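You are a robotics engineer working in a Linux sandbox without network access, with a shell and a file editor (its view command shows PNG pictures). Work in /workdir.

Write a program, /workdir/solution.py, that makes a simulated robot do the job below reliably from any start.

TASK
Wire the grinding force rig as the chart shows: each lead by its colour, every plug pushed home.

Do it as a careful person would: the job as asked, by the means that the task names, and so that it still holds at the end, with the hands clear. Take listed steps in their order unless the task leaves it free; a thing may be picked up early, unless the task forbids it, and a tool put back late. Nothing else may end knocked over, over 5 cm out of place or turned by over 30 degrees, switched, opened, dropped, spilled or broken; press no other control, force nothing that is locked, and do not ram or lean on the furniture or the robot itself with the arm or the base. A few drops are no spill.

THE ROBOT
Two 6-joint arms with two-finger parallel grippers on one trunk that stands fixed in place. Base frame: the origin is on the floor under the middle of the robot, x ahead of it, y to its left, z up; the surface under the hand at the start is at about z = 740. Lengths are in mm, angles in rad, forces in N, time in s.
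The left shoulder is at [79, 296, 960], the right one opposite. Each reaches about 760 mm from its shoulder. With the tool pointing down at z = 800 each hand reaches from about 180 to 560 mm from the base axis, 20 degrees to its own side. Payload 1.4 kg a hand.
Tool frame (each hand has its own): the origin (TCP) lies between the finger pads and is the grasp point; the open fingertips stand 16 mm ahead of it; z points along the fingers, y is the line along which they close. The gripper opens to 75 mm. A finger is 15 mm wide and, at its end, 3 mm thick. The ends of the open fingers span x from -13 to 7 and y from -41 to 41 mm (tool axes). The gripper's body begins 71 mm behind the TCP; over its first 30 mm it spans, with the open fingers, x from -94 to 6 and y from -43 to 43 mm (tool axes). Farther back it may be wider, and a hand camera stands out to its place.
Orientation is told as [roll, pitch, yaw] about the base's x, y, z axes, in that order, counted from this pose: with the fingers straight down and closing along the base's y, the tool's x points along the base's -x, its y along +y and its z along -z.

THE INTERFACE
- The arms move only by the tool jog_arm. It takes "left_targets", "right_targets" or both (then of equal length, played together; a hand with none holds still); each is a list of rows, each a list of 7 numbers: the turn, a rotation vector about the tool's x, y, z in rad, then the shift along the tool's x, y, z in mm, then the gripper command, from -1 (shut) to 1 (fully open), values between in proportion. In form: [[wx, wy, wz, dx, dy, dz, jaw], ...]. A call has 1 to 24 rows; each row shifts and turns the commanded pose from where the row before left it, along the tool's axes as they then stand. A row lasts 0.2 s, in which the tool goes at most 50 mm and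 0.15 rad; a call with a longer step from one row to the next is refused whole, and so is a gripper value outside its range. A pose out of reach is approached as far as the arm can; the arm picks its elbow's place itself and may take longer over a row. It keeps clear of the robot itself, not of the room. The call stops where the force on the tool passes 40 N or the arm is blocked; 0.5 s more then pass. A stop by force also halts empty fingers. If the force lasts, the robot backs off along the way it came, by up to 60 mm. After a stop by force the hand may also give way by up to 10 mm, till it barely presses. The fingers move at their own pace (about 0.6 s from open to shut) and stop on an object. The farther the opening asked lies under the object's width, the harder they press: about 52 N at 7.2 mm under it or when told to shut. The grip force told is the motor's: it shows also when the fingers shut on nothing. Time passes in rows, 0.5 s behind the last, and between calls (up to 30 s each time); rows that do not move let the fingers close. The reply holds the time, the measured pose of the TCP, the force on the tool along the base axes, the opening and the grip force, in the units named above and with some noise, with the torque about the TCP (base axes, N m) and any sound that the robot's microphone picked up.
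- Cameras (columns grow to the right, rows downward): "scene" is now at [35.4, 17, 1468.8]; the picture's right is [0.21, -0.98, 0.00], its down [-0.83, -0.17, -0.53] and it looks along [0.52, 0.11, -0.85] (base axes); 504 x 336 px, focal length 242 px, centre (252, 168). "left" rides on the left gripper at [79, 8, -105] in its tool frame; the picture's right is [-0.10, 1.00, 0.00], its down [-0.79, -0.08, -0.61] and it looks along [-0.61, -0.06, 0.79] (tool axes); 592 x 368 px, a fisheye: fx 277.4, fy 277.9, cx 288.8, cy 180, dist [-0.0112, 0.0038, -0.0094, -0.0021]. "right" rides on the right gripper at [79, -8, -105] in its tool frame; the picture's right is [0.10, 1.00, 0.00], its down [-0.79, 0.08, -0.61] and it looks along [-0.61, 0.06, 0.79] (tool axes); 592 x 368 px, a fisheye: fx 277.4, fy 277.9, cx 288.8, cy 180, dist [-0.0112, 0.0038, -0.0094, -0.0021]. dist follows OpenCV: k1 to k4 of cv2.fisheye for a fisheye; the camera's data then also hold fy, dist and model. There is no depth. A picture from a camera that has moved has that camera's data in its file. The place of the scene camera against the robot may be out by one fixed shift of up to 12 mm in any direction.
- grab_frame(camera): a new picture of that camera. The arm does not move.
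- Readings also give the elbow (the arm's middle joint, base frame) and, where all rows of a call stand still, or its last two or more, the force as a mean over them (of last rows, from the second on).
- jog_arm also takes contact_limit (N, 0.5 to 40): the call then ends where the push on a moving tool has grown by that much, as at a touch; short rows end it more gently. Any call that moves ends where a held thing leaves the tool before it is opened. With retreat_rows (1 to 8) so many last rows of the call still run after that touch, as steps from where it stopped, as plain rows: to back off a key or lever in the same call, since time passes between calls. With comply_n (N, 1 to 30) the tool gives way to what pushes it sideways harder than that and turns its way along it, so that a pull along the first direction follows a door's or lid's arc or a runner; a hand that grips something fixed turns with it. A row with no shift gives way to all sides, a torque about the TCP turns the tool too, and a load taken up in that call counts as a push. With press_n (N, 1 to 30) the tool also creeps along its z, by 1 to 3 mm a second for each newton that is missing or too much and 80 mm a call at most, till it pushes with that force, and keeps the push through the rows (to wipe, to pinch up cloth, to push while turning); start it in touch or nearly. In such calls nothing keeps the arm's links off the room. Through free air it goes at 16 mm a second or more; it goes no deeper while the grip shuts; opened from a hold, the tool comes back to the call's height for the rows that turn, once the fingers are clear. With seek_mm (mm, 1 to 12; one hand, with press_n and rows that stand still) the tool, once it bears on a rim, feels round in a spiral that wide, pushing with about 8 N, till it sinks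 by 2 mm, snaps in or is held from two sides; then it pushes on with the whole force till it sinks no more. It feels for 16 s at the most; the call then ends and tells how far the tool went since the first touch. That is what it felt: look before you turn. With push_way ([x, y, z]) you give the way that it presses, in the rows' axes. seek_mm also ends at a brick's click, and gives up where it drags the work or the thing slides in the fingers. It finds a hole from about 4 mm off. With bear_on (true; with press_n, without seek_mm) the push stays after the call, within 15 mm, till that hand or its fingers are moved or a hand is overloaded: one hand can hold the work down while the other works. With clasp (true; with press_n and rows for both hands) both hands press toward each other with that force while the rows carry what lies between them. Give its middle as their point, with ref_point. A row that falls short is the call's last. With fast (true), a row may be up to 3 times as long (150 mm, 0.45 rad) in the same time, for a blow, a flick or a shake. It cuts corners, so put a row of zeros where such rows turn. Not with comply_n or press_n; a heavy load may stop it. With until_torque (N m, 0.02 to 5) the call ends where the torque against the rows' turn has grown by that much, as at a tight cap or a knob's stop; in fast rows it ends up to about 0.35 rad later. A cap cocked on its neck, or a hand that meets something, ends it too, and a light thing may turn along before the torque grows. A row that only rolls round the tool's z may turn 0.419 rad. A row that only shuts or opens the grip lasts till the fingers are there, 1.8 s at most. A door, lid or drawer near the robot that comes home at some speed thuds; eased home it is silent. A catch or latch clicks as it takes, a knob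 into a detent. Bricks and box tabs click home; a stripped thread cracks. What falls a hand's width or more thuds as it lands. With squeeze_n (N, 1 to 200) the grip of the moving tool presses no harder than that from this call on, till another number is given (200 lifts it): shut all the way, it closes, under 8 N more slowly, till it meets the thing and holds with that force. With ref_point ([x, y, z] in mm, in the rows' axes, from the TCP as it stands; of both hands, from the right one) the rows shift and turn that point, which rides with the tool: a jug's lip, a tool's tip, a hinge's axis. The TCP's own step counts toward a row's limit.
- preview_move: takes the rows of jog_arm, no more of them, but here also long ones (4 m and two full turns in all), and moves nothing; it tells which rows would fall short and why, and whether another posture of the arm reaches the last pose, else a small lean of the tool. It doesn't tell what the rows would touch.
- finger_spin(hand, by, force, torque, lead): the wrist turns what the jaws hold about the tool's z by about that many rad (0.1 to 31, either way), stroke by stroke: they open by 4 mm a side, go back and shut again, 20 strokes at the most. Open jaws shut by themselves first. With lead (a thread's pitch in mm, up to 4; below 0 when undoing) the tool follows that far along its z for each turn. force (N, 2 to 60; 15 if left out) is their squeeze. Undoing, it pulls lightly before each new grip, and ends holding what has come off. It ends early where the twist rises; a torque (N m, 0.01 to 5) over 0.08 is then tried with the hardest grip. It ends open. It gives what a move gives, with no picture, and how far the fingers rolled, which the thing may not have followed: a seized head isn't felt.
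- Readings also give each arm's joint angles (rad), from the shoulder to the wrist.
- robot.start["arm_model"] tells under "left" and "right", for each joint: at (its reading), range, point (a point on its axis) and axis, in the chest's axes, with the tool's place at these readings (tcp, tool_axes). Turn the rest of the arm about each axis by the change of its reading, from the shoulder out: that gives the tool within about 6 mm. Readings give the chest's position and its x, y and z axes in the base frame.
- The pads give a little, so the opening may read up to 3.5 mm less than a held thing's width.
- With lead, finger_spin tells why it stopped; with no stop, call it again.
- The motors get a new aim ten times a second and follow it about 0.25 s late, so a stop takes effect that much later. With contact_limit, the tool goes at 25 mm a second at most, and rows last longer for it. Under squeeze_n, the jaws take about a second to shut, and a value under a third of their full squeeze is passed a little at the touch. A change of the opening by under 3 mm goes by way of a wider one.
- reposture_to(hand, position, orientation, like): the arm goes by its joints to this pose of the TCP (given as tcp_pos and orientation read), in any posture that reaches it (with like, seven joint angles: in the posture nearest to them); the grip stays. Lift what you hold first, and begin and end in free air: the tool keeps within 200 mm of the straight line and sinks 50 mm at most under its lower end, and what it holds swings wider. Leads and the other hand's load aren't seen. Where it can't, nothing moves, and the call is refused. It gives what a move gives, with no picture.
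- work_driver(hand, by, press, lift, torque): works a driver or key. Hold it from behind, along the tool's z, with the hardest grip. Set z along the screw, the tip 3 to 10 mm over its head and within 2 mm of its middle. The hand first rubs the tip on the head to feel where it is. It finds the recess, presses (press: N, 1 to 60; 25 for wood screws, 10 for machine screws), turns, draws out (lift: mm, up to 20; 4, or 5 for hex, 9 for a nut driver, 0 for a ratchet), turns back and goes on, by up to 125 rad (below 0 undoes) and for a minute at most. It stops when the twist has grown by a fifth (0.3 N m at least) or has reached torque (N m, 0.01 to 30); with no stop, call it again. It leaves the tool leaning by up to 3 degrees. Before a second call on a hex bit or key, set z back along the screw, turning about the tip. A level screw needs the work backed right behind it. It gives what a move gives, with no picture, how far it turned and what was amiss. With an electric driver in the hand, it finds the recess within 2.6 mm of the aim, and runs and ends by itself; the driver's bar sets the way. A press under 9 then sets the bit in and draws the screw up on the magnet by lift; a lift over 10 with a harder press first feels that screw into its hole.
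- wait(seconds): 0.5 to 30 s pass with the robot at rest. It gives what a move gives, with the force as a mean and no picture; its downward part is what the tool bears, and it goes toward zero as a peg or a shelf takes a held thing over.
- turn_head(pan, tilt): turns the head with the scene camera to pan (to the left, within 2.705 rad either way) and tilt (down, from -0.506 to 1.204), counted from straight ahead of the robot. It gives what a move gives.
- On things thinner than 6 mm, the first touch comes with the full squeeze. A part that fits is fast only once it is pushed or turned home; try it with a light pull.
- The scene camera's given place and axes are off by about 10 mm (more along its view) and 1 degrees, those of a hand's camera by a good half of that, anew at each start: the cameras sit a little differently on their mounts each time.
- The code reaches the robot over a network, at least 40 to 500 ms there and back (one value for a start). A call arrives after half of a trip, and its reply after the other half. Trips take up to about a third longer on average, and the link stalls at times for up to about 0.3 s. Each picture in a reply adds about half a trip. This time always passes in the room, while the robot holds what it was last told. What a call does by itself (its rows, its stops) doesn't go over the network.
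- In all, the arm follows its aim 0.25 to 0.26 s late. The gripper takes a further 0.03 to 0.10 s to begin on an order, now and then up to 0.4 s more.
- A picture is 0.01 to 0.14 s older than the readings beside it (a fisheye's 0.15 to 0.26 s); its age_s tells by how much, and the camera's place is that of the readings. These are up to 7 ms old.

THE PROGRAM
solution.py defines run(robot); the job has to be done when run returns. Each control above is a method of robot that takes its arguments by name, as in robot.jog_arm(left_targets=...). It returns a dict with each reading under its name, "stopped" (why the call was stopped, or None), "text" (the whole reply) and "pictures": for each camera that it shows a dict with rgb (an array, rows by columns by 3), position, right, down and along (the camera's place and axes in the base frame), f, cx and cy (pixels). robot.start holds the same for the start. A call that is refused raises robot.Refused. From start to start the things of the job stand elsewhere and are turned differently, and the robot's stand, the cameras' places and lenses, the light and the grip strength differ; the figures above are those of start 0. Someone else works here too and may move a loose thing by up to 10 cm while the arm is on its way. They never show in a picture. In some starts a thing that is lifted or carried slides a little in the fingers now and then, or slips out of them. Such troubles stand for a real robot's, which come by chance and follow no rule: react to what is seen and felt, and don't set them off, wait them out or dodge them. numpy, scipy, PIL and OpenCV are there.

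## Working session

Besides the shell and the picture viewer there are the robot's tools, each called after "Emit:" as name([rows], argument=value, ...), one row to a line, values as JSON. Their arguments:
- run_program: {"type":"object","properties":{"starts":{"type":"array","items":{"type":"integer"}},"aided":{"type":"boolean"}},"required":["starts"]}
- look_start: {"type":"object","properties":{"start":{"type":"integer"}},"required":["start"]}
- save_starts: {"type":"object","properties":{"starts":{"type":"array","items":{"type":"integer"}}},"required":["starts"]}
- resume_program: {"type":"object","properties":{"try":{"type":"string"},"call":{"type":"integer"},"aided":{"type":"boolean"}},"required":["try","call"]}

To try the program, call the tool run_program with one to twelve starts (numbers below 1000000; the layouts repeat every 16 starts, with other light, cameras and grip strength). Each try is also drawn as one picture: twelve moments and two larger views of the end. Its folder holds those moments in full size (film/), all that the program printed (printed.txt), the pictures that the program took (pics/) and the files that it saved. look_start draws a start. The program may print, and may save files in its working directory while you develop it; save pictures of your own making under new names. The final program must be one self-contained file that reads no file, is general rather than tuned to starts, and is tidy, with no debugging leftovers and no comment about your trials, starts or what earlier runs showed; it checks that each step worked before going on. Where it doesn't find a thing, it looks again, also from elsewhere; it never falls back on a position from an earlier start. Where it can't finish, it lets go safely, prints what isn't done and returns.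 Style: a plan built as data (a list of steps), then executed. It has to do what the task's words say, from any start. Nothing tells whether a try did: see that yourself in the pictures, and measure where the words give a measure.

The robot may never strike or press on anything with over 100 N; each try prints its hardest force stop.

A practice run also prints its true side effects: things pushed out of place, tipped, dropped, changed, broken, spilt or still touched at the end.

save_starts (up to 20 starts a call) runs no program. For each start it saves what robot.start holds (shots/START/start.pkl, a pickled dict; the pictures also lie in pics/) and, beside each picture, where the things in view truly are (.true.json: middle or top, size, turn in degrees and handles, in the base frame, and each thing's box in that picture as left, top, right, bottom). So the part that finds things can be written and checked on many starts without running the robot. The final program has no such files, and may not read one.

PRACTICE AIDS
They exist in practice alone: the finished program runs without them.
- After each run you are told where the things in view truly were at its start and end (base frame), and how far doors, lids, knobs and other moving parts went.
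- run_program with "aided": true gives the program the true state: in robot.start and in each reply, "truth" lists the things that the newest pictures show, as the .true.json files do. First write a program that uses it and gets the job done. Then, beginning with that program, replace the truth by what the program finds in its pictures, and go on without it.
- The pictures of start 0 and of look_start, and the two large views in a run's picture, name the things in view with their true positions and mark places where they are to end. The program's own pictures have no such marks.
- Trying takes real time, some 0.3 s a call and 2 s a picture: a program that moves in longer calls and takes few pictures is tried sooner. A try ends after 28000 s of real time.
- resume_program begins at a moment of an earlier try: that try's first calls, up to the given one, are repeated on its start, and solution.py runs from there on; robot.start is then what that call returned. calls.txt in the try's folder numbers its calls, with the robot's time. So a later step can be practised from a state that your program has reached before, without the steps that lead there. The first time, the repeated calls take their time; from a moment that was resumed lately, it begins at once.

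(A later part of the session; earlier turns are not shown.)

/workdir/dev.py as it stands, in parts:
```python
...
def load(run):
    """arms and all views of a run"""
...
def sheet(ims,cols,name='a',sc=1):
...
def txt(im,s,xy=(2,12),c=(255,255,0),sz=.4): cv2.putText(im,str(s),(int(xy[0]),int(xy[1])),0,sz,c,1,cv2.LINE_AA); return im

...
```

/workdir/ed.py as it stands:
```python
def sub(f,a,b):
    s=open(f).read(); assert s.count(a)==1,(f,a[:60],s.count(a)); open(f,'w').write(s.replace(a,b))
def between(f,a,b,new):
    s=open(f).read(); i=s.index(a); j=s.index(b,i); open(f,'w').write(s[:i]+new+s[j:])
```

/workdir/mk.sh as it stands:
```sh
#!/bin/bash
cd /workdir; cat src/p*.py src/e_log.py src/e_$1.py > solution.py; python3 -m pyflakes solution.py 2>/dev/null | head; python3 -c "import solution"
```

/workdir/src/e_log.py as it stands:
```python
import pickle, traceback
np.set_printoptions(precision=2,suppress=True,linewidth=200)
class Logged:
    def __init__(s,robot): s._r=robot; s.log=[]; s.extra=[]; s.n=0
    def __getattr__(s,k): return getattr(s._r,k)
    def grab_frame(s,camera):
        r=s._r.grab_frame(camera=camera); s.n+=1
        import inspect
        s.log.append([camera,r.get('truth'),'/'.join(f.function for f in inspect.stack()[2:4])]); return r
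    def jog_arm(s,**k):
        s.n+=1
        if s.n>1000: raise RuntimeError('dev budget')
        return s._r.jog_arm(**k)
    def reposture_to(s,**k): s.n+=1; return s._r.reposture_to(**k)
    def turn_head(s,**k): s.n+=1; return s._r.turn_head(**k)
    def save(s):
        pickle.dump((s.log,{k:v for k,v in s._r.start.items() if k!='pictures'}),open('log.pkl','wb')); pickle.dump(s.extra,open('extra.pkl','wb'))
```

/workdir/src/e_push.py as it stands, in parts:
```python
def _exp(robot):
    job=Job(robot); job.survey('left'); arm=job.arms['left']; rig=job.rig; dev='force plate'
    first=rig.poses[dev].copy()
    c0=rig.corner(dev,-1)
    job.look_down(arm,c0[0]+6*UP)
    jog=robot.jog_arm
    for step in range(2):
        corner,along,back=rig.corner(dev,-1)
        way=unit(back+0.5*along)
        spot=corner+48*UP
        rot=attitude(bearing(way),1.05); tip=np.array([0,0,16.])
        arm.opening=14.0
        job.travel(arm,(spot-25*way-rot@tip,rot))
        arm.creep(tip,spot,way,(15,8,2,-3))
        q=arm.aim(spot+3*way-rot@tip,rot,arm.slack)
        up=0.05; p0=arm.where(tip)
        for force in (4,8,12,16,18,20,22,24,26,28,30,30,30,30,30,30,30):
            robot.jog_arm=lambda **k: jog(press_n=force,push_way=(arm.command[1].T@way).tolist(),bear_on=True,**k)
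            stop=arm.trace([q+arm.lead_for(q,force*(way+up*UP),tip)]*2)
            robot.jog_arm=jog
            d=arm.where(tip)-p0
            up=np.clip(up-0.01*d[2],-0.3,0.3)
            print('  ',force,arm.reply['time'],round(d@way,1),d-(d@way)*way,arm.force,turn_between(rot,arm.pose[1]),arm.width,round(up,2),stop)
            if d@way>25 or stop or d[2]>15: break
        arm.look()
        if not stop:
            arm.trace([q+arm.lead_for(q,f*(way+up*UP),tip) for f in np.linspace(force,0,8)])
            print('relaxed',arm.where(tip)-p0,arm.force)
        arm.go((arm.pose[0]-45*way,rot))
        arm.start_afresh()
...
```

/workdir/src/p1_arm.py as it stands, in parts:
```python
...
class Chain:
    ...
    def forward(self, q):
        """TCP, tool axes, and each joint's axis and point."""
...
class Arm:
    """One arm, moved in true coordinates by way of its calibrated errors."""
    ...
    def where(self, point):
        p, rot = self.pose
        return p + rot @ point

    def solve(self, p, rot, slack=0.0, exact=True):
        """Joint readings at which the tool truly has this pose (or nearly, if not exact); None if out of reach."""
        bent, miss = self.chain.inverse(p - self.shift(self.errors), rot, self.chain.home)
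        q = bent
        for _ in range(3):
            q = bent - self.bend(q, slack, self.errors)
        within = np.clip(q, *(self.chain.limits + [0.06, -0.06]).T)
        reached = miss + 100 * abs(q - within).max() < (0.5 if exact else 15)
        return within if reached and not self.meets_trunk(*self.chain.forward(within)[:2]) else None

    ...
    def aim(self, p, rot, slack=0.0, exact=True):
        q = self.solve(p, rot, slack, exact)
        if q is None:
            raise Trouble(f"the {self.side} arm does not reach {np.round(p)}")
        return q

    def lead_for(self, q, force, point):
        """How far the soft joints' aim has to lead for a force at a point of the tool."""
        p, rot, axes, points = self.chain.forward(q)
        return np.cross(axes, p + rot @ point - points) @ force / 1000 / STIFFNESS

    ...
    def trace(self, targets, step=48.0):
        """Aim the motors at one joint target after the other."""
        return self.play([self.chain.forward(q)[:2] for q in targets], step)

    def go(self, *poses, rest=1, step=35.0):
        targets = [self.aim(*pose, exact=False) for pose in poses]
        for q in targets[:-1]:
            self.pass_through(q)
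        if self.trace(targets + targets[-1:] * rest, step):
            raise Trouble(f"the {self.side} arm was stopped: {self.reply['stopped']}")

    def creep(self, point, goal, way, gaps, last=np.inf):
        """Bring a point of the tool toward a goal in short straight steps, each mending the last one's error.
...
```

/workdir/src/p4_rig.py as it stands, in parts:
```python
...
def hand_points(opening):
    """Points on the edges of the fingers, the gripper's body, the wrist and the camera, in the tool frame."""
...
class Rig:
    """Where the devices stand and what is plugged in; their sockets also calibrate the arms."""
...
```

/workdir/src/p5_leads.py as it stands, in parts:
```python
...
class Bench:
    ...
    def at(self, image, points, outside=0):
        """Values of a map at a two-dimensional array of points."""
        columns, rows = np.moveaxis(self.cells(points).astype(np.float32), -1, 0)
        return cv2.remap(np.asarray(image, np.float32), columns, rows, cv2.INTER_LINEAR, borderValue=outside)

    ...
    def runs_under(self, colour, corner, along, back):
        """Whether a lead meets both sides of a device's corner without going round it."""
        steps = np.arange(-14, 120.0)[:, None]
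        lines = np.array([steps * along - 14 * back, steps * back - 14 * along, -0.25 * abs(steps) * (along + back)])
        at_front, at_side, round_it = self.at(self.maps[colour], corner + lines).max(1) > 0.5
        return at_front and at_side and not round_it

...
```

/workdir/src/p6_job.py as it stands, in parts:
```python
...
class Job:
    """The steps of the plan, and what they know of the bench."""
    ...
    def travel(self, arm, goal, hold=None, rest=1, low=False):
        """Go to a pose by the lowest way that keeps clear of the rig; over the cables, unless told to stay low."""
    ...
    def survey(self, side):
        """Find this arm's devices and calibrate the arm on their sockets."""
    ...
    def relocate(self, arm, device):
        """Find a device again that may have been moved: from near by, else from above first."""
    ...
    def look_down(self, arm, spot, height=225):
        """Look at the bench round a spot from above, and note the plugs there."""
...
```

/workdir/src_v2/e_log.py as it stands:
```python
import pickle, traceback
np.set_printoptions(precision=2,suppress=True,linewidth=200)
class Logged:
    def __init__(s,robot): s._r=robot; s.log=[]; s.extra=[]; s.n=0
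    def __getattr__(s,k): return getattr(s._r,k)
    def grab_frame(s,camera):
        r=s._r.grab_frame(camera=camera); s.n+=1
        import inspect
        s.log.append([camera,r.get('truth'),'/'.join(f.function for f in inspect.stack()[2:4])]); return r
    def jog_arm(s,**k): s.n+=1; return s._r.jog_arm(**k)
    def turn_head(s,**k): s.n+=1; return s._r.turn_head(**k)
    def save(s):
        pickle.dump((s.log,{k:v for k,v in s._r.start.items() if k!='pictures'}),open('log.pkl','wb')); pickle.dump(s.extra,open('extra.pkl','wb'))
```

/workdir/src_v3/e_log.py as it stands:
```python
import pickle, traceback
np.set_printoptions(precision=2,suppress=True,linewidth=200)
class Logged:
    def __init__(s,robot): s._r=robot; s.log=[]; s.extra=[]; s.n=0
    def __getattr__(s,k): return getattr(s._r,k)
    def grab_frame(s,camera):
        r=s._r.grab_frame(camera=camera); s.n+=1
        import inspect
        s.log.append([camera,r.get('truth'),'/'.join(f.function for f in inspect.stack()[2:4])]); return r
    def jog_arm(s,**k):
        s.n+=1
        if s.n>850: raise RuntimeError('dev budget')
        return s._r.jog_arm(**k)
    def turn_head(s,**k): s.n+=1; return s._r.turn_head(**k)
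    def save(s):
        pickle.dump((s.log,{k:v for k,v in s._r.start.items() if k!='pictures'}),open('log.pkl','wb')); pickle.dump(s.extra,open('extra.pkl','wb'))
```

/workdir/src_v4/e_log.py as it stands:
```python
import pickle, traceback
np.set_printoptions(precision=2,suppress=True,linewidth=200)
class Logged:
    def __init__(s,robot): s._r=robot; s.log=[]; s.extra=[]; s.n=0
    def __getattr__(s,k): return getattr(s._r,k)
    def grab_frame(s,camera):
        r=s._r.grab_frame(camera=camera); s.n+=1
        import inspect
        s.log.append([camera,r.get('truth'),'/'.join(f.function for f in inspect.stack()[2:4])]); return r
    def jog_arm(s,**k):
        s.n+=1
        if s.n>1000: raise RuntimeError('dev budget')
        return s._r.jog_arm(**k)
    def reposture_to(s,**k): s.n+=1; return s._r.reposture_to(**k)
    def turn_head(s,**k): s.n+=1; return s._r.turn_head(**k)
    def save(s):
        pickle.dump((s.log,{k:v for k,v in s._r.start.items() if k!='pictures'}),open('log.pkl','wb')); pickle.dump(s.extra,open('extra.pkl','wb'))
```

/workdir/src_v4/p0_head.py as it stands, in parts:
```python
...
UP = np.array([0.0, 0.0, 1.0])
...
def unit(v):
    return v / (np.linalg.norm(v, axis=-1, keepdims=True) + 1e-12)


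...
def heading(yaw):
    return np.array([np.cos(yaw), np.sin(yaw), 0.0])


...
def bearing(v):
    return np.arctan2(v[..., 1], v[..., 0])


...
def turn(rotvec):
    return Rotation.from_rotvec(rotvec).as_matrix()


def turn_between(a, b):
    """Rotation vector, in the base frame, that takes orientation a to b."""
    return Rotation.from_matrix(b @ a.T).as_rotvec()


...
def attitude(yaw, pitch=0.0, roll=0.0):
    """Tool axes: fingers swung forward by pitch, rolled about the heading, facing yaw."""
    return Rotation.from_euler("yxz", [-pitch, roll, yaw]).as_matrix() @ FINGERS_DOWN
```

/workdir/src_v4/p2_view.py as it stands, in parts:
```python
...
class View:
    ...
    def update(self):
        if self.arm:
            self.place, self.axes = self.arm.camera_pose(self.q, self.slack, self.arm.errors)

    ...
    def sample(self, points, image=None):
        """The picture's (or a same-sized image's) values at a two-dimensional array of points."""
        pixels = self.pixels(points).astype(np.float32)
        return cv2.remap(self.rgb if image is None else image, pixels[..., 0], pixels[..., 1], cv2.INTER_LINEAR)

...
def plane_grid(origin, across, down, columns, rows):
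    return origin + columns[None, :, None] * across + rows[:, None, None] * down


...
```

```bash
cd /workdir && grep -v lag runs/044_start4/trace.txt | cut -c1-220 | head -70
```

```text
left 8 14 [0.31 0.36 0.37 0.39] {'force plate': array([559.8 , 355.9 ,   0.58]), 'amplifier': array([526.33, 121.95,  -0.01])}
   4 37.7 1.8 [ 0.19 -1.72  1.17] [-6.7 -1.5  0.5] [-0.    0.01 -0.01] 14.4 0.04 None
   8 38.7 4.3 [ 0.55 -4.86  2.8 ] [-9.6 -1.9  1.2] [-0.    0.   -0.01] 14.4 0.01 None
   12 39.7 5.6 [ 0.67 -5.95  3.91] [-16.4  -1.5   2.4] [-0.01 -0.   -0.02] 14.8 -0.03 None
   16 40.6 6.5 [ 0.68 -6.02  4.26] [-20.5  -2.8   3.9] [-0.01 -0.   -0.02] 14.8 -0.07 None
   18 41.6 6.7 [ 0.68 -6.02  4.34] [-22.   -3.    4.5] [-0.01 -0.   -0.02] 14.8 -0.11 None
   20 42.6 6.9 [ 0.69 -6.09  4.15] [-24.9  -4.3   5.9] [-0.01  0.   -0.02] 15.1 -0.16 None
   22 43.5 8.2 [ 0.53 -4.66  4.38] [-21.2  -3.7   2.3] [-0.01  0.   -0.01] 15.1 -0.2 None
   24 44.5 12.8 [-0.11  0.94  3.88] [-22.6  -2.8   4.1] [0.01 0.   0.  ] 15.1 -0.24 None
   26 45.5 13.5 [-0.1   0.88  2.84] [-33.5  -5.3  12. ] [0.01 0.01 0.  ] 15.1 -0.27 None
   28 46.5 13.7 [-0.11  0.95  2.62] [-33.2  -4.5  12. ] [0.01 0.01 0.01] 15.1 -0.29 None
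   30 47.4 13.8 [-0.09  0.78  2.53] [-36.1  -5.8  13. ] [0.01 0.01 0.  ] 15.1 -0.3 None
   30 48.4 19.1 [-0.73  6.48  2.68] [-23.1  -1.    4.1] [0.03 0.01 0.02] 15.1 -0.3 None
      ! 37 stopped in row 2 (left hand): the force on the tool passed its limit at 40 N (the readings are from after the stop); the commanded pose is now the measured one
   30 49.5 9.9 [-0.85  7.48 -8.68] [-0.6  0.4  0. ] [0.01 0.07 0.02] 15.5 -0.21 stopped in row 2 (left hand): the force on the tool passed its limit at 40 N (the readings are from after the stop); the commanded pose is n
   relocate force plate
   moved [ 3.88 13.6  -0.09]
pose [ 3.88 13.6  -0.09] corner -8.904461644852852 18.70025674731108 centre [6.51 9.1 ]
pic 13 True
   4 67.9 1.8 [ 0.04 -2.06  1.04] [-5.4 -1.   2.1] [-0.    0.01 -0.01] 14.0 0.04 None
   8 68.9 3.9 [ 0.08 -4.4   2.62] [-10.8  -1.6   1.3] [-0.01 -0.   -0.02] 14.0 0.01 None
   12 69.9 5.5 [ 0.12 -6.77  3.36] [-13.8  -2.2   1.4] [-0.01 -0.   -0.02] 14.0 -0.02 None
   16 70.8 6.9 [ 0.14 -7.85  4.19] [-22.2  -1.6   4. ] [-0.01 -0.   -0.03] 14.8 -0.06 None
   18 71.8 7.2 [ 0.15 -8.12  4.4 ] [-23.1  -1.5   3.6] [-0.01 -0.   -0.03] 14.8 -0.11 None
   20 72.8 7.5 [ 0.15 -8.48  4.02] [-25.4  -3.    5.8] [-0.02  0.   -0.03] 14.8 -0.15 None
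   22 73.8 7.6 [ 0.15 -8.45  4.01] [-27.1  -2.1   5.8] [-0.02  0.   -0.03] 14.8 -0.19 None
   24 74.8 7.9 [ 0.16 -8.81  3.72] [-30.1  -1.4   8.8] [-0.02  0.   -0.03] 14.8 -0.22 None
   26 75.7 7.9 [ 0.17 -9.15  3.41] [-30.9  -2.2   8.3] [-0.02  0.   -0.03] 15.1 -0.26 None
   28 76.7 8.0 [ 0.17 -9.4   2.96] [-32.4  -1.8  10.8] [-0.02  0.   -0.03] 15.1 -0.29 None
   30 77.7 8.4 [ 0.18 -9.8   2.49] [-33.5  -2.6  12.2] [-0.02  0.01 -0.03] 15.5 -0.3 None
   30 78.6 11.9 [ 0.11 -6.25  1.83] [-36.4  -1.8  13.1] [-0.02  0.01 -0.02] 15.5 -0.3 None
   30 79.6 11.9 [ 0.11 -6.25  1.92] [-34.7  -1.9  12.4] [-0.02  0.01 -0.02] 15.5 -0.3 None
   30 80.6 11.9 [ 0.11 -6.31  1.89] [-34.7  -0.9  11.5] [-0.02  0.01 -0.03] 15.5 -0.3 None
   30 81.6 12.0 [ 0.12 -6.33  1.8 ] [-35.2  -1.9  12.6] [-0.02  0.01 -0.03] 15.5 -0.3 None
   30 82.6 12.0 [ 0.12 -6.33  1.8 ] [-35.5  -1.   12.3] [-0.02  0.01 -0.03] 15.5 -0.3 None
   30 83.6 12.1 [ 0.12 -6.33  1.82] [-35.   -1.4  11.8] [-0.02  0.01 -0.02] 15.5 -0.3 None
relaxed [ 7.7  -2.09 -1.91] [-5.6 -1.5  1.8]
   relocate force plate
   moved [ 1.84  2.53 -0.02]
pose [ 5.72 16.12 -0.12] corner -9.79197640096403 23.735406222729 centre [ 8.97 10.4 ]
pic 18 True
```

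```bash
cd /workdir && python3 - <<'E'
from ed import *
f='src/e_push.py'
sub(f,"way=unit(back+0.5*along)","way=unit(back+0.6*along)")
sub(f,"up=0.05; p0","up=0.3; p0")
sub(f,"spot=corner+48*UP","spot=corner+45*UP")
sub(f,"up=np.clip(up-0.01*d[2],-0.3,0.3)","up=np.clip(0.3-0.03*(d[2]-8),-0.3,0.3)")
sub(f,"(4,8,12,16,18,20,22,24,26,28,30,30,30,30,30,30,30)","(4,8,12,14,16,18,20,21,22,23,24,25,26,27,28,29,30,30,30)")
sub(f,"d[2]>15","d[2]>20")
sub(f,"range(2)","range(3)")
E
./mk.sh push
```

```text
(no output)
```

Emit:
run_program(starts=[4,36], aided=true)

```text
start 4: the program ran to its end; ended at 97 s after 79 calls; force stops 0; side effects: none; picture: runs/045_start4/film.png
truly, at the start (base frame, mm): red lead middle [523.0, 335.0, 742.0]; red plug middle [565.0, 536.0, 746.0], turned -11.0 degrees; red plug middle [481.0, 135.0, 746.0], turned -12.0 degrees; green lead middle [419.0, 265.0, 742.0]; green plug middle [420.0, 469.0, 746.0], turned 0.0 degrees; green plug middle [418.0, 60.0, 746.0], turned 0.0 degrees; blue lead middle [354.0, 337.0, 742.0]; blue plug middle [392.0, 538.0, 746.0], turned -11.0 degrees; blue plug middle [315.0, 136.0, 746.0], turned -11.0 degrees; white lead middle [350.0, -122.0, 742.0]; white plug middle [343.0, 22.0, 746.0], turned 3.0 degrees; white plug middle [358.0, -267.0, 746.0], turned 3.0 degrees; yellow lead middle [385.0, -54.0, 742.0]; yellow plug middle [375.0, 90.0, 746.0], turned 4.0 degrees; yellow plug middle [394.0, -199.0, 746.0], turned 4.0 degrees; logger middle [576.0, -83.0, 782.0], turned -87.0 degrees
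truly, at the end (base frame, mm): red lead middle [523.0, 335.0, 742.0]; red plug middle [565.0, 536.0, 746.0], turned -11.0 degrees; red plug middle [481.0, 135.0, 746.0], turned -12.0 degrees; green lead middle [419.0, 265.0, 742.0]; green plug middle [420.0, 469.0, 746.0], turned 0.0 degrees; green plug middle [418.0, 60.0, 746.0], turned 0.0 degrees; blue lead middle [354.0, 337.0, 742.0]; blue plug middle [392.0, 538.0, 746.0], turned -11.0 degrees; blue plug middle [315.0, 136.0, 746.0], turned -11.0 degrees; white lead middle [350.0, -122.0, 742.0]; white plug middle [343.0, 22.0, 746.0], turned 3.0 degrees; white plug middle [358.0, -267.0, 746.0], turned 3.0 degrees; yellow lead middle [385.0, -54.0, 742.0]; yellow plug middle [375.0, 90.0, 746.0], turned 4.0 degrees; yellow plug middle [394.0, -199.0, 746.0], turned 4.0 degrees; force plate middle [607.0, 388.0, 790.0], turned -56.0 degrees

start 36: the program ran to its end; ended at 98 s after 78 calls; force stops 0; side effects: none; picture: runs/045_start36/film.png
truly, at the start (base frame, mm): red lead middle [523.0, 335.0, 742.0]; red plug middle [565.0, 536.0, 746.0], turned -11.0 degrees; red plug middle [481.0, 135.0, 746.0], turned -12.0 degrees; green lead middle [419.0, 265.0, 742.0]; green plug middle [420.0, 469.0, 746.0], turned 0.0 degrees; green plug middle [418.0, 60.0, 746.0], turned 0.0 degrees; blue lead middle [354.0, 337.0, 742.0]; blue plug middle [392.0, 538.0, 746.0], turned -11.0 degrees; blue plug middle [315.0, 136.0, 746.0], turned -11.0 degrees; white lead middle [350.0, -122.0, 742.0]; white plug middle [343.0, 22.0, 746.0], turned 3.0 degrees; white plug middle [358.0, -267.0, 746.0], turned 3.0 degrees; yellow lead middle [385.0, -54.0, 742.0]; yellow plug middle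 [375.0, 90.0, 746.0], turned 4.0 degrees; yellow plug middle [394.0, -199.0, 746.0], turned 4.0 degrees; logger middle [576.0, -83.0, 782.0], turned -87.0 degrees
truly, at the end (base frame, mm): red lead middle [523.0, 335.0, 742.0]; red plug middle [565.0, 536.0, 746.0], turned -11.0 degrees; red plug middle [481.0, 135.0, 746.0], turned -12.0 degrees; green lead middle [419.0, 265.0, 742.0]; green plug middle [420.0, 469.0, 746.0], turned 0.0 degrees; green plug middle [418.0, 60.0, 746.0], turned 0.0 degrees; blue lead middle [354.0, 337.0, 742.0]; blue plug middle [392.0, 538.0, 746.0], turned -11.0 degrees; blue plug middle [315.0, 136.0, 746.0], turned -11.0 degrees; white lead middle [350.0, -122.0, 742.0]; white plug middle [343.0, 22.0, 746.0], turned 3.0 degrees; white plug middle [358.0, -267.0, 746.0], turned 3.0 degrees; yellow lead middle [385.0, -54.0, 742.0]; yellow plug middle [375.0, 90.0, 746.0], turned 4.0 degrees; yellow plug middle [394.0, -199.0, 746.0], turned 4.0 degrees; force plate middle [607.0, 388.0, 790.0], turned -56.0 degrees
```

```bash
cd /workdir && for s in 4 36; do grep -v lag runs/045_start$s/trace.txt | cut -c1-160 | head -70; done
```

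```text
left 8 14 [0.28 0.34 0.44 0.52] {'force plate': array([560.01, 355.61,   0.58]), 'amplifier': array([526.37, 121.71,  -0.01])}
   4 37.8 2.3 [ 0.09 -2.5   2.23] [-6.2 -0.6  0. ] [ 0.   -0.   -0.01] 14.4 0.3 None
   8 39.0 4.5 [ 0.16 -4.31  4.49] [-9.9 -1.5 -1.5] [-0.   -0.01 -0.02] 14.8 0.3 None
      ! 27 stopped in row 2 (left hand): the arm was blocked (hand on something outside); the commanded pose is now the measured one
   12 40.5 -1.9 [ 0.17 -4.67 -3.31] [-0.1  0.5 -0.3] [-0.01  0.02 -0.01] 14.4 0.3 stopped in row 2 (left hand): the arm was blocked (hand on something outside);
   relocate force plate
   moved [0.12 1.45 0.01]
pose [0.12 1.45 0.01] corner -1.144728366869066 0.25733410454858846 centre [-0.1   1.79]
pic 13 True
   4 59.3 2.3 [ 0.1  -2.25  2.42] [-4.8 -0.3 -0.1] [-0.01  0.   -0.01] 14.4 0.3 None
   8 60.3 5.3 [ 0.28 -6.29  5.75] [-9.8 -1.3 -0.8] [-0.01 -0.01 -0.02] 14.8 0.3 None
   12 61.2 6.9 [ 0.29 -6.58  7.25] [-14.9  -2.4  -0.8] [-0.01 -0.02 -0.03] 14.8 0.3 None
      ! 47 stopped in row 2 (left hand): the arm was blocked (hand on something outside); the commanded pose is now the measured one
   14 62.7 -0.1 [ 0.31 -6.89 -1.34] [-0.7 -0.7  0.3] [-0.02  0.02 -0.02] 14.4 0.3 stopped in row 2 (left hand): the arm was blocked (hand on something outside);
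   relocate force plate
   moved [ 0.03 -0.08 -0.  ]
pose [0.16 1.37 0.01] corner -1.0647897701436009 0.32839012714661403 centre [-0.04  1.67]
pic 18 True
   4 81.3 2.2 [ 0.11 -2.52  2.27] [-5.7 -1.  -0.2] [-0.   -0.   -0.01] 14.8 0.3 None
   8 82.3 5.1 [ 0.24 -5.42  5.14] [-11.4  -0.9   0. ] [-0.01 -0.02 -0.02] 14.8 0.3 None
   12 83.2 6.6 [ 0.26 -5.99  6.65] [-15.   -1.6  -1.9] [-0.01 -0.02 -0.03] 14.8 0.3 None
   14 84.2 7.2 [ 0.28 -6.56  7.35] [-20.4  -1.4  -2. ] [-0.01 -0.02 -0.03] 15.1 0.3 None
      ! 68 stopped in row 2 (left hand): the arm was blocked (hand on something outside); the commanded pose is now the measured one
   16 85.7 -0.7 [ 0.28 -6.39 -2.57] [-0.3  1.  -0.5] [-0.02  0.02 -0.02] 14.4 0.3 stopped in row 2 (left hand): the arm was blocked (hand on something outside);
   relocate force plate
   moved [ 0.33 -0.1  -0.  ]
pose [0.48 1.28 0.01] corner -0.8068864938822757 0.6599028980193182 centre [0.33 1.52]
pic 23 True
left 8 17 [0.25 0.46 0.46 0.58] {'force plate': array([558.39, 356.06,   0.58]), 'amplifier': array([524.8 , 122.12,  -0.01]), 'logger': array([514.35, -86.63, 
   4 38.5 2.4 [ 0.08 -2.15  1.83] [-5.7  0.4  1.2] [-0.   -0.   -0.01] 14.3 0.3 None
   8 39.5 3.5 [ 0.14 -3.6   2.92] [-9.4 -0.6 -0.2] [-0.   -0.01 -0.01] 14.3 0.3 None
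   12 40.5 5.6 [ 0.22 -5.81  5.57] [-15.1  -1.9  -0.4] [-0.   -0.02 -0.02] 14.3 0.3 None
      ! 28 stopped in row 2 (left hand): the arm was blocked (hand on something outside); the commanded pose is now the measured one
   14 42.0 -1.2 [ 0.23 -5.99 -3.14] [-1.5  0.9 -0.8] [-0.01  0.02 -0.02] 14.3 0.3 stopped in row 2 (left hand): the arm was blocked (hand on something outside);
   relocate force plate
   moved [0.3  0.89 0.01]
pose [0.3  0.89 0.01] corner -0.5772393793458138 0.11676353772388821 centre [0.08 1.23]
pic 13 True
   4 61.1 1.9 [ 0.09 -1.88  2.51] [-6.9 -1.   0.4] [-0.   -0.   -0.01] 13.5 0.3 None
   8 62.1 2.8 [ 0.12 -2.71  3.67] [-9.1 -1.5 -1.8] [-0.   -0.01 -0.01] 13.5 0.3 None
   12 63.0 5.0 [ 0.22 -4.81  6.11] [-15.3  -1.8  -1.1] [-0.   -0.02 -0.02] 13.8 0.3 None
      ! 48 stopped in row 2 (left hand): the arm was blocked (hand on something outside); the commanded pose is now the measured one
   14 64.5 -4.3 [ 0.24 -5.21 -4.8 ] [-0.5  1.2 -0.8] [-0.02  0.03 -0.02] 13.5 0.3 stopped in row 2 (left hand): the arm was blocked (hand on something outside);
   relocate force plate
   moved [ 0.55 -0.1   0.  ]
pose [0.86 0.79 0.01] corner -0.18828911524352748 0.42658930835025616 centre [0.6  1.18]
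pic 18 True
   4 83.8 1.7 [ 0.06 -1.38  1.74] [-5.6 -0.1 -1. ] [ 0.   -0.   -0.01] 14.3 0.3 None
   8 84.8 2.9 [ 0.14 -2.89  2.91] [-9.3 -2.  -1.6] [-0.   -0.   -0.01] 14.3 0.3 None
      ! 67 stopped in row 2 (left hand): the arm was blocked (hand on something outside); the commanded pose is now the measured one
   12 86.3 -2.2 [ 0.21 -4.41 -3.87] [0.2 0.2 0.2] [-0.01  0.02 -0.01] 14.3 0.3 stopped in row 2 (left hand): the arm was blocked (hand on something outside); th
   relocate force plate
   moved [-0.72 -0.09 -0.  ]
pose [0.14 0.7  0.01] corner -0.5075375756397792 -0.21154042447591997 centre [-0.11  1.09]
pic 23 True
```

```bash
cd /workdir && cat > t_st.py <<'E'
from dev import *
st=pickle.load(open('shots/4/start.pkl','rb'))
class R: start=st
arm=Arm(R,'left')
pose=np.array([560.1,355.87,0.58]); rig=Rig(); rig.poses['force plate']=pose
corner,along,back=rig.corner('force plate',-1)
tip=np.array([0,0,16.])
def rep(spot,rot,F):
    q=arm.solve(spot-rot@tip,rot)
    if q is None or arm.solve(spot-rot@tip+50*back,rot) is None or arm.solve(spot-rot@tip-25*unit(F),rot) is None: return None
    q2=q+arm.lead_for(q,F,tip); p,r=arm.chain.forward(q)[:2]; p2,r2=arm.chain.forward(q2)[:2]
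    low=(spot-rot@tip+hand_points(20)@rot.T)[:,2].min()-740
    if low<16 or ((q2<arm.chain.limits[:,0])|(q2>arm.chain.limits[:,1])).any(): return None
    return round(np.linalg.norm(p2-p)),round(np.linalg.norm(turn_between(r,r2)),2),round(low),q2-q,q
way=unit(back+.6*along)
print(arm.chain.limits.T)
for h in (25,40,60):
  for roll in (0,-.6,-.9,-1.57,.6,.9,1.57):
    o=[]
    for pitch in np.arange(0.8,1.56,.05):
      for dy in (-.3,-.15,0,.15,.3):
        r=rep(corner+h*UP,attitude(bearing(way)+dy,pitch)@turn(UP*roll),28*way)
        if r: o.append((r[0],round(pitch,2),dy,r[1:]))
    if o: print(h,roll,*min(o,key=lambda x:x[0]))
E
python3 t_st.py | sed 's/np.float64//g; s/array//g'
```

```text
[[-2.58 -1.54  0.74 -1.54  0.03 -2.06]
 [ 3.02  2.06  2.86  1.54  3.11  2.06]]
25 0 216 0.85 -0.3 ((0.76), 21, ([ 0.04, -0.06, -0.13, -0.54, -0.06, -0.04]), ([-0.42,  0.65,  2.08, -0.32,  1.08, -0.49]))
25 -0.6 198 0.85 -0.3 ((0.7), 16, ([ 0.04, -0.06, -0.13, -0.52, -0.03,  0.01]), ([-0.47,  0.69,  2.01, -0.28,  1.04,  0.06]))
25 -1.57 171 0.8 -0.3 ((0.6), 16, ([ 0.04, -0.06, -0.12, -0.46, -0.  ,  0.08]), ([-0.54,  0.76,  1.98, -0.23,  1.03,  0.95]))
25 0.6 223 0.85 -0.3 ((0.78), 16, ([ 0.04, -0.06, -0.14, -0.53, -0.08, -0.07]), ([-0.37,  0.62,  2.17, -0.41,  1.11, -1.05]))
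25 1.57 217 0.8 -0.15 ((0.74), 16, ([ 0.04, -0.07, -0.14, -0.48, -0.11, -0.08]), ([-0.3 ,  0.64,  2.31, -0.58,  1.28, -1.86]))
40 0 189 1.0 -0.3 ((0.67), 16, ([ 0.04, -0.06, -0.13, -0.47, -0.02, -0.04]), ([-0.45,  0.63,  2.19, -0.56,  0.99, -0.44]))
40 -0.6 171 1.0 -0.3 ((0.62), 19, ([ 0.04, -0.06, -0.12, -0.44,  0.03,  0.01]), ([-0.51,  0.68,  2.12, -0.51,  0.94,  0.12]))
40 -0.9 145 1.1 -0.3 ((0.52), 18, ([ 0.04, -0.06, -0.11, -0.36,  0.09,  0.02]), ([-0.56,  0.75,  2.15, -0.71,  0.86,  0.45]))
40 -1.57 103 1.25 -0.3 ((0.37), 20, ([ 0.04, -0.05, -0.1 , -0.21,  0.19,  0.04]), ([-0.62,  0.96,  2.16, -1.07,  0.75,  1.2 ]))
40 0.6 195 1.0 -0.3 ((0.69), 19, ([ 0.04, -0.06, -0.13, -0.45, -0.05, -0.07]), ([-0.41,  0.61,  2.28, -0.65,  1.02, -1.  ]))
40 0.9 171 1.1 -0.3 ((0.61), 18, ([ 0.04, -0.06, -0.13, -0.38, -0.03, -0.06]), ([-0.42,  0.69,  2.38, -0.93,  0.98, -1.25]))
40 1.57 138 1.15 -0.3 ((0.49), 27, ([ 0.04, -0.06, -0.12, -0.28, -0.02, -0.05]), ([-0.42,  0.83,  2.43, -1.18,  0.95, -1.89]))
60 0 167 1.1 -0.3 ((0.61), 23, ([ 0.04, -0.05, -0.12, -0.41,  0.02, -0.04]), ([-0.48,  0.6 ,  2.26, -0.69,  0.93, -0.39]))
60 -0.6 143 1.15 -0.3 ((0.52), 19, ([ 0.04, -0.05, -0.11, -0.36,  0.08, -0.  ]), ([-0.54,  0.67,  2.21, -0.75,  0.85,  0.2 ]))
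60 -0.9 118 1.25 -0.3 ((0.44), 19, ([ 0.04, -0.05, -0.1 , -0.27,  0.15,  0.01]), ([-0.59,  0.78,  2.22, -0.98,  0.78,  0.56]))
60 -1.57 83 1.4 -0.3 ((0.31), 28, ([ 0.04, -0.05, -0.09, -0.11,  0.25,  0.02]), ([-0.64,  1.03,  2.17, -1.37,  0.69,  1.36]))
60 0.6 162 1.15 -0.3 ((0.58), 19, ([ 0.04, -0.05, -0.12, -0.37, -0.01, -0.06]), ([-0.44,  0.62,  2.37, -0.9 ,  0.94, -0.93]))
60 0.9 136 1.25 -0.3 ((0.49), 19, ([ 0.04, -0.05, -0.12, -0.28,  0.  , -0.05]), ([-0.44,  0.73,  2.44, -1.2 ,  0.91, -1.16]))
60 1.57 125 1.2 -0.3 ((0.45), 44, ([ 0.04, -0.05, -0.11, -0.25, -0.01, -0.04]), ([-0.43,  0.79,  2.46, -1.22,  0.93, -1.86]))
```

```bash
cd /workdir && cat > t_qs.py <<'E'
import numpy as np
from scipy.optimize import least_squares
P=np.array([[-85,-55],[85,-55],[-85,55],[85,55.]])
def sim(u,lat,h,up,W=40,mu=.8,c=8,Nc=8):
    d=np.array([lat,1.]);d/=np.linalg.norm(d); at=np.array([u,-55.]); C=np.array([-60,-40.])
    def res(x):
        F=x[2]; v=np.array([x[0],x[1]]); w=-1/100
        Fz=up*F
        A=np.c_[np.ones(4),P]
        b=np.array([W-Nc-Fz, F*d[0]*h-Nc*C[0]-Fz*at[0], F*d[1]*h-Nc*C[1]-Fz*at[1]])
        N=np.linalg.pinv(A.T)@b
        k=N.argmin()
        if N[k]<0:
            m=np.arange(4)!=k; N=np.zeros(4); N[m]=np.linalg.solve(A[m].T,b)
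        pts=np.vstack([P,C]); f=np.r_[mu*np.maximum(N,0),c]
        vel=v+w*np.c_[-pts[:,1],pts[:,0]]
        fr=-f[:,None]*vel/np.sqrt((vel**2).sum(1)+1e-4)[:,None]
        res.v=vel[0]; res.c=v
        cr=lambda a,b:a[...,0]*b[...,1]-a[...,1]*b[...,0]
        return np.r_[fr.sum(0)+F*d,(cr(pts,fr).sum()+cr(at,F*d))/100]
    r=least_squares(res,[-.3,1.2,25]); res(r.x)
    return round(r.x[2],1),'ratio',round(-res.v[0]/res.v[1],2),'centre/back',round(np.linalg.norm(res.c)/res.v[1],2),round(r.cost,3)
for W,mu in((40,.8),(60,.5)):
    print(W,mu)
    for a in ((-57,-.16,60,-.1),(-85,.43,52,-.22),(-85,.6,52,-.3),(-72,.25,35,0),(-72,.25,50,0),(-60,.25,40,0),(-45,.25,40,0),(-30,.25,40,0),(-45,.1,40,0),(-20,.1,40,0),(-20,.1,40,.1),(-20,.1,60,.1),(-10,.1,60,0)): print(a,sim(*a,W,mu))
E
python3 t_qs.py | sed 's/np.float64//g'
```

```text
40 0.8
(-57, -0.16, 60, -0.1) ((24.1), 'ratio', (0.64), 'centre/back', (0.6), (0.0))
(-85, 0.43, 52, -0.22) ((32.6), 'ratio', (0.18), 'centre/back', (0.6), (0.0))
(-85, 0.6, 52, -0.3) ((38.3), 'ratio', (0.0), 'centre/back', (0.66), (0.0))
(-72, 0.25, 35, 0) ((26.2), 'ratio', (0.34), 'centre/back', (0.58), (0.0))
(-72, 0.25, 50, 0) ((24.9), 'ratio', (0.62), 'centre/back', (0.59), (0.0))
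(-60, 0.25, 40, 0) ((27.8), 'ratio', (0.37), 'centre/back', (0.59), (0.0))
(-45, 0.25, 40, 0) ((30.2), 'ratio', (0.29), 'centre/back', (0.62), (0.0))
(-30, 0.25, 40, 0) ((32.6), 'ratio', (0.13), 'centre/back', (0.72), (0.0))
(-45, 0.1, 40, 0) ((28.1), 'ratio', (0.52), 'centre/back', (0.59), (0.0))
(-20, 0.1, 40, 0) ((32.6), 'ratio', (0.27), 'centre/back', (0.7), (0.0))
(-20, 0.1, 40, 0.1) ((30.1), 'ratio', (0.48), 'centre/back', (0.62), (0.0))
(-20, 0.1, 60, 0.1) ((29.8), 'ratio', (0.64), 'centre/back', (0.6), (0.0))
(-10, 0.1, 60, 0) ((36.0), 'ratio', (0.61), 'centre/back', (0.6), (0.0))
60 0.5
(-57, -0.16, 60, -0.1) ((26.0), 'ratio', (0.64), 'centre/back', (0.59), (0.0))
(-85, 0.43, 52, -0.22) ((31.1), 'ratio', (0.08), 'centre/back', (0.61), (0.0))
(-85, 0.6, 52, -0.3) ((34.9), 'ratio', (-0.03), 'centre/back', (0.66), (0.0))
(-72, 0.25, 35, 0) ((27.5), 'ratio', (0.2), 'centre/back', (0.6), (0.0))
(-72, 0.25, 50, 0) ((27.4), 'ratio', (0.26), 'centre/back', (0.59), (0.0))
(-60, 0.25, 40, 0) ((29.3), 'ratio', (0.18), 'centre/back', (0.62), (0.0))
(-45, 0.25, 40, 0) ((31.6), 'ratio', (0.12), 'centre/back', (0.68), (0.0))
(-30, 0.25, 40, 0) ((33.5), 'ratio', (-0.02), 'centre/back', (0.81), (0.0))
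(-45, 0.1, 40, 0) ((30.1), 'ratio', (0.28), 'centre/back', (0.63), (0.0))
(-20, 0.1, 40, 0) ((33.6), 'ratio', (0.08), 'centre/back', (0.81), (0.0))
(-20, 0.1, 40, 0.1) ((32.0), 'ratio', (0.1), 'centre/back', (0.8), (0.0))
(-20, 0.1, 60, 0.1) ((31.9), 'ratio', (0.17), 'centre/back', (0.76), (0.0))
(-10, 0.1, 60, 0) ((34.0), 'ratio', (-0.1), 'centre/back', (1.0), (0.235))
```

```bash
cd /workdir && cat >> t_st.py <<'E'
print()
way=unit(back+.25*along)
for h in (30,35,40,45):
  for dy in (-.6,-.45,-.3,-.15,0,.15):
    o=[]
    for pitch in np.arange(0.8,1.56,.05):
      for roll in (-1.4,-1.57,-1.75):
        rot=attitude(bearing(way)+dy,pitch)@turn(UP*roll)
        r=rep(corner+15*along+h*UP,rot,27*way)
        if r: o.append((r[0],round(pitch,2),roll,r[1:],rot[:,0]))
    if o: print(h,dy,*min(o,key=lambda x:x[0]))
E
python3 t_st.py | sed 's/np.float64//g; s/array//g' | tail -24
```

```text
30 -0.6 148 1.15 -1.57 ((0.54), 17, ([-0.01, -0.06, -0.12, -0.3 ,  0.27,  0.04]), ([-0.57,  0.91,  2.14, -0.9 ,  0.83,  1.15])) [-0.26 -0.97 -0.  ]
30 -0.45 149 1.15 -1.57 ((0.52), 17, ([-0.01, -0.06, -0.12, -0.29,  0.25,  0.04]), ([-0.53,  0.91,  2.24, -1.08,  0.99,  1.27])) [-0.12 -0.99 -0.  ]
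30 -0.3 148 1.15 -1.57 ((0.5), 17, ([-0.01, -0.06, -0.12, -0.28,  0.21,  0.05]), ([-0.48,  0.9 ,  2.33, -1.21,  1.17,  1.38])) [ 0.03 -1.   -0.  ]
30 -0.15 156 1.1 -1.57 ((0.52), 19, ([-0.01, -0.06, -0.12, -0.31,  0.16,  0.05]), ([-0.41,  0.86,  2.38, -1.2 ,  1.37,  1.47])) [ 0.18 -0.98 -0.  ]
30 0 166 1.05 -1.57 ((0.55), 19, ([-0.01, -0.06, -0.13, -0.34,  0.1 ,  0.06]), ([-0.34,  0.81,  2.41, -1.14,  1.57,  1.57])) [ 0.33 -0.94 -0.  ]
30 0.15 161 1.1 -1.4 ((0.54), 18, ([-0.01, -0.06, -0.12, -0.33,  0.05,  0.05]), ([-0.26,  0.82,  2.43, -1.21,  1.78,  1.51])) [ 0.39 -0.91 -0.15]
35 -0.6 141 1.2 -1.57 ((0.52), 19, ([-0.01, -0.06, -0.11, -0.27,  0.29,  0.03]), ([-0.58,  0.94,  2.15, -1.  ,  0.8 ,  1.18])) [-0.26 -0.97 -0.  ]
35 -0.45 141 1.2 -1.57 ((0.5), 19, ([-0.01, -0.06, -0.11, -0.26,  0.26,  0.04]), ([-0.54,  0.93,  2.25, -1.17,  0.97,  1.3 ])) [-0.12 -0.99 -0.  ]
35 -0.3 147 1.15 -1.57 ((0.5), 22, ([-0.01, -0.06, -0.12, -0.28,  0.21,  0.05]), ([-0.48,  0.88,  2.33, -1.2 ,  1.17,  1.38])) [ 0.03 -1.   -0.  ]
35 -0.15 149 1.1 -1.75 ((0.5), 16, ([-0.01, -0.06, -0.12, -0.29,  0.16,  0.05]), ([-0.41,  0.86,  2.39, -1.22,  1.37,  1.65])) [ 0.26 -0.95  0.16]
35 0 155 1.1 -1.57 ((0.51), 24, ([-0.01, -0.06, -0.12, -0.31,  0.11,  0.05]), ([-0.34,  0.83,  2.43, -1.23,  1.57,  1.57])) [ 0.33 -0.94 -0.  ]
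35 0.15 154 1.1 -1.57 ((0.51), 24, ([-0.01, -0.06, -0.12, -0.31,  0.05,  0.05]), ([-0.25,  0.83,  2.44, -1.23,  1.78,  1.68])) [ 0.47 -0.88 -0.  ]
40 -0.6 135 1.25 -1.57 ((0.5), 20, ([-0.01, -0.06, -0.11, -0.23,  0.31,  0.03]), ([-0.58,  0.96,  2.16, -1.09,  0.78,  1.23])) [-0.26 -0.97 -0.  ]
40 -0.45 133 1.25 -1.57 ((0.48), 20, ([-0.01, -0.06, -0.11, -0.22,  0.28,  0.03]), ([-0.54,  0.96,  2.26, -1.26,  0.95,  1.33])) [-0.11 -0.99 -0.  ]
40 -0.3 138 1.2 -1.57 ((0.47), 24, ([-0.01, -0.06, -0.11, -0.25,  0.22,  0.04]), ([-0.48,  0.91,  2.34, -1.29,  1.15,  1.4 ])) [ 0.03 -1.   -0.  ]
40 -0.15 149 1.1 -1.75 ((0.5), 21, ([-0.01, -0.06, -0.12, -0.29,  0.16,  0.05]), ([-0.41,  0.84,  2.4 , -1.2 ,  1.37,  1.65])) [ 0.26 -0.95  0.16]
40 0 154 1.1 -1.57 ((0.51), 29, ([-0.01, -0.06, -0.12, -0.31,  0.11,  0.05]), ([-0.34,  0.81,  2.43, -1.21,  1.57,  1.57])) [ 0.33 -0.94 -0.  ]
40 0.15 146 1.1 -1.75 ((0.49), 21, ([-0.01, -0.06, -0.12, -0.29,  0.05,  0.05]), ([-0.25,  0.83,  2.45, -1.25,  1.78,  1.86])) [ 0.53 -0.83  0.16]
45 -0.6 123 1.35 -1.57 ((0.47), 17, ([-0.01, -0.06, -0.1 , -0.16,  0.34,  0.02]), ([-0.59,  1.04,  2.15, -1.3 ,  0.74,  1.32])) [-0.26 -0.97 -0.  ]
45 -0.45 132 1.25 -1.57 ((0.47), 25, ([-0.01, -0.06, -0.11, -0.22,  0.28,  0.03]), ([-0.54,  0.94,  2.27, -1.25,  0.95,  1.33])) [-0.11 -0.99 -0.  ]
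45 -0.3 131 1.2 -1.75 ((0.45), 17, ([-0.01, -0.06, -0.11, -0.23,  0.22,  0.05]), ([-0.48,  0.92,  2.35, -1.3 ,  1.15,  1.58])) [ 0.1  -0.98  0.17]
45 -0.15 144 1.15 -1.57 ((0.49), 32, ([-0.01, -0.06, -0.12, -0.28,  0.16,  0.05]), ([-0.41,  0.84,  2.41, -1.26,  1.36,  1.48])) [ 0.18 -0.98 -0.  ]
45 0 147 1.1 -1.75 ((0.49), 26, ([-0.01, -0.06, -0.12, -0.29,  0.11,  0.05]), ([-0.33,  0.82,  2.45, -1.23,  1.57,  1.75])) [ 0.4  -0.9   0.16]
45 0.15 146 1.1 -1.75 ((0.49), 26, ([-0.01, -0.06, -0.12, -0.29,  0.05,  0.05]), ([-0.25,  0.81,  2.46, -1.23,  1.78,  1.86])) [ 0.53 -0.83  0.16]
```

```bash
cd /workdir && cat > src/e_push.py <<'E'
def _exp(robot):
    job=Job(robot); job.survey('left'); arm=job.arms['left']; rig=job.rig; dev='force plate'
    first=rig.poses[dev].copy()
    c0=rig.corner(dev,-1)
    job.look_down(arm,c0[0]+6*UP)
    for step in range(4):
        corner,along,back=rig.corner(dev,-1)
        way=unit(back+0.25*along)
        spot=corner+16*along+42*UP
        rot=attitude(bearing(way)-0.4,1.25)@turn(-1.57*UP); tip=np.array([4,0,16.])
        arm.opening=0.0
        job.travel(arm,(spot-25*way-rot@tip+60*UP,rot))
        arm.go((spot-25*way-rot@tip,rot))
        arm.creep(tip,spot,way,(15,8,2,-2))
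        p0=arm.where(tip); up=0; force=4; gone=0
        for _ in range(30):
            q=arm.aim(spot+(3+gone)*way-rot@tip,rot,arm.slack,exact=False)
            stop=arm.trace([q+arm.lead_for(q,force*(way+up*UP),tip)]*2)
            d=arm.where(tip)-p0
            print('  ',force,round(d@back,1),round(d@along,1),round(d[2],1),arm.force,turn_between(rot,arm.pose[1]),'lag',round(np.linalg.norm(arm.command[0]-arm.reading[0])),round(np.linalg.norm(turn_between(arm.command[1],arm.reading[1])),2),stop)
            last,gone=gone,max(gone,d@way-5)
            if d@back>27 or stop or d[2]>20 or force>31: break
            if gone<last+2: force+=4 if force<16 else 1.5
        if not stop:
            arm.trace([q+arm.lead_for(q,f*(way+up*UP),tip) for f in np.linspace(force,0,8)])
        arm.go((arm.pose[0]-25*way,rot),(arm.pose[0]-45*way+90*UP,rot))
        job.relocate(arm,dev)
        c=rig.corner(dev,-1)[0]-c0[0]
        print('pose',rig.poses[dev]-first,'corner',c@c0[1],c@c0[2], 'centre', rig.poses[dev][:2]+55*heading(rig.poses[dev][2])[:2]-first[:2]-55*heading(first[2])[:2])
        under=job.look_down(arm,rig.corner(dev,-1)[0]+6*UP).runs_under('red',*rig.corner(dev,-1)); print('pic',len(robot.log)-1,under)
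        if not under or c@c0[2]>55: break
def run(robot):
    robot=Logged(robot); import sys; robot.out=sys.stdout;  sys.stdout=open('trace.txt','w',buffering=1)
    try: _exp(robot)
    except Exception: traceback.print_exc()
    robot.save(); sys.stdout=robot.out
E
./mk.sh push
```

```text
(no output)
```

Emit:
run_program(starts=[4], aided=true)

```text
start 4: the program ran to its end; ended at 92 s after 71 calls; force stops 0; side effects: none; picture: runs/046_start4/film.png
truly, at the start (base frame, mm): red lead middle [523.0, 335.0, 742.0]; red plug middle [565.0, 536.0, 746.0], turned -11.0 degrees; red plug middle [481.0, 135.0, 746.0], turned -12.0 degrees; green lead middle [419.0, 265.0, 742.0]; green plug middle [420.0, 469.0, 746.0], turned 0.0 degrees; green plug middle [418.0, 60.0, 746.0], turned 0.0 degrees; blue lead middle [354.0, 337.0, 742.0]; blue plug middle [392.0, 538.0, 746.0], turned -11.0 degrees; blue plug middle [315.0, 136.0, 746.0], turned -11.0 degrees; white lead middle [350.0, -122.0, 742.0]; white plug middle [343.0, 22.0, 746.0], turned 3.0 degrees; white plug middle [358.0, -267.0, 746.0], turned 3.0 degrees; yellow lead middle [385.0, -54.0, 742.0]; yellow plug middle [375.0, 90.0, 746.0], turned 4.0 degrees; yellow plug middle [394.0, -199.0, 746.0], turned 4.0 degrees; logger middle [576.0, -83.0, 782.0], turned -87.0 degrees
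truly, at the end (base frame, mm): red lead middle [535.0, 359.0, 742.0]; red plug middle [571.0, 559.0, 746.0], turned 2.0 degrees; red plug middle [486.0, 160.0, 746.0], turned -15.0 degrees; green lead middle [419.0, 265.0, 742.0]; green plug middle [420.0, 469.0, 746.0], turned 0.0 degrees; green plug middle [418.0, 60.0, 746.0], turned 0.0 degrees; blue lead middle [354.0, 337.0, 742.0]; blue plug middle [392.0, 538.0, 746.0], turned -11.0 degrees; blue plug middle [315.0, 136.0, 746.0], turned -11.0 degrees; white lead middle [350.0, -122.0, 742.0]; white plug middle [343.0, 22.0, 746.0], turned 3.0 degrees; white plug middle [358.0, -267.0, 746.0], turned 3.0 degrees; yellow lead middle [385.0, -54.0, 742.0]; yellow plug middle [375.0, 90.0, 746.0], turned 4.0 degrees; yellow plug middle [394.0, -199.0, 746.0], turned 4.0 degrees; force plate middle [625.0, 415.0, 790.0], turned -77.0 degrees
```

```bash
cd /workdir && for s in 4; do grep -v "   lag" runs/046_start$s/trace.txt | cut -c1-160 | head -70; done
```

```text
left 8 14 [0.34 0.48 0.53 0.54] {'force plate': array([560.33, 355.57,   0.57]), 'amplifier': array([526.17, 121.55,  -0.01])}
   4 1.0 0.9 0.3 [-9.5 -2.2  2. ] [-0.03  0.02 -0.03] lag 30 0.11 None
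   8 1.8 0.7 1.2 [-12.1  -2.6   1.5] [-0.03  0.01 -0.03] lag 46 0.17 None
   12 2.5 0.7 1.5 [-17.3  -3.9   1.9] [-0.03  0.01 -0.03] lag 63 0.23 None
   16 3.5 -0.0 2.0 [-19.4  -5.6   0.5] [-0.03  0.01 -0.02] lag 80 0.3 None
   17.5 3.9 -0.4 2.2 [-21.5  -5.3   2.2] [-0.03  0.01 -0.02] lag 86 0.32 None
   19.0 4.0 -0.4 2.6 [-22.5  -6.9   1.8] [-0.03  0.01 -0.02] lag 92 0.34 None
   20.5 4.3 -0.4 2.7 [-24.3  -7.    2.8] [-0.03  0.01 -0.02] lag 99 0.37 None
   22.0 32.2 -16.3 3.4 [-13.2  -5.3  -3.3] [0.04 0.01 0.1 ] lag 83 0.28 None
   relocate force plate
   moved [ 4.67 25.04 -0.15]
pose [ 4.67 25.04 -0.15] corner -17.548719543906017 30.364757664487133 centre [ 8.65 17.68]
pic 12 True
   4 0.5 0.6 0.3 [-11.   -0.8   1.8] [-0.04  0.02 -0.03] lag 27 0.1 None
   8 1.3 0.9 1.1 [-16.3  -2.3   2.5] [-0.04  0.02 -0.03] lag 42 0.16 None
   12 1.8 1.0 1.5 [-17.8  -2.7   2.7] [-0.04  0.02 -0.02] lag 56 0.22 None
   16 2.4 1.1 1.8 [-22.1  -1.8   2.9] [-0.04  0.01 -0.02] lag 71 0.27 None
   17.5 2.7 1.1 2.2 [-23.   -4.2   2.6] [-0.04  0.01 -0.02] lag 77 0.29 None
   19.0 3.0 1.0 2.5 [-23.9  -3.8   1.9] [-0.03  0.01 -0.02] lag 82 0.31 None
   20.5 3.2 0.9 2.6 [-26.1  -3.1   3.5] [-0.03  0.01 -0.02] lag 88 0.33 None
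   22.0 3.5 0.9 2.9 [-26.5  -3.7   3.2] [-0.03  0.01 -0.02] lag 93 0.35 None
   23.5 3.7 1.1 3.0 [-27.9  -4.1   1.8] [-0.03  0.01 -0.02] lag 99 0.38 None
   25.0 4.0 1.1 3.1 [-30.2  -5.5   2.9] [-0.03  0.01 -0.02] lag 105 0.4 None
   26.5 10.3 -2.3 3.0 [-24.9  -4.7   1.4] [-0.01  0.01  0.01] lag 105 0.39 None
   26.5 34.1 -13.9 2.3 [-19.1  -3.9   0.5] [0.05 0.01 0.1 ] lag 91 0.32 None
   relocate force plate
   moved [ 5.47 20.86 -0.19]
pose [10.14 45.9  -0.34] corner -28.237372415891297 61.751761106746486 centre [17.43 28.75]
pic 16 True
```

```bash
cd /workdir && cat > t_un.py <<'E'
from dev import *
run=sys.argv[1]; arms,V=load(run)
ex=pickle.load(open(f'runs/{run}/extra.pkl','rb')); e=[x for x in ex if x[0]=='left'][0]; arms['left'].errors=e[1]
ims=[]
for k in map(int,sys.argv[2].split(',')):
    v=V[k]; v.update()
    pts=plane_grid(np.array([660,600,742.]),-heading(np.pi/2),-heading(0),np.arange(0,330,.6),np.arange(0,220,.6))
    im=np.clip(v.sample(pts),0,255).astype(np.uint8).copy()
    for x in range(450,660,50): cv2.line(im,(0,int((660-x)/.6)),(549,int((660-x)/.6)),(0,255,255),1)
    for y in range(300,600,50): cv2.line(im,(int((600-y)/.6),0),(int((600-y)/.6),366),(0,255,255),1)
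    ims.append(txt(im,str(k)))
sheet(ims,3 if len(ims)!=4 else 2)
E
python3 t_un.py 046_start4 8,12,16
```

```text
(no output)
```

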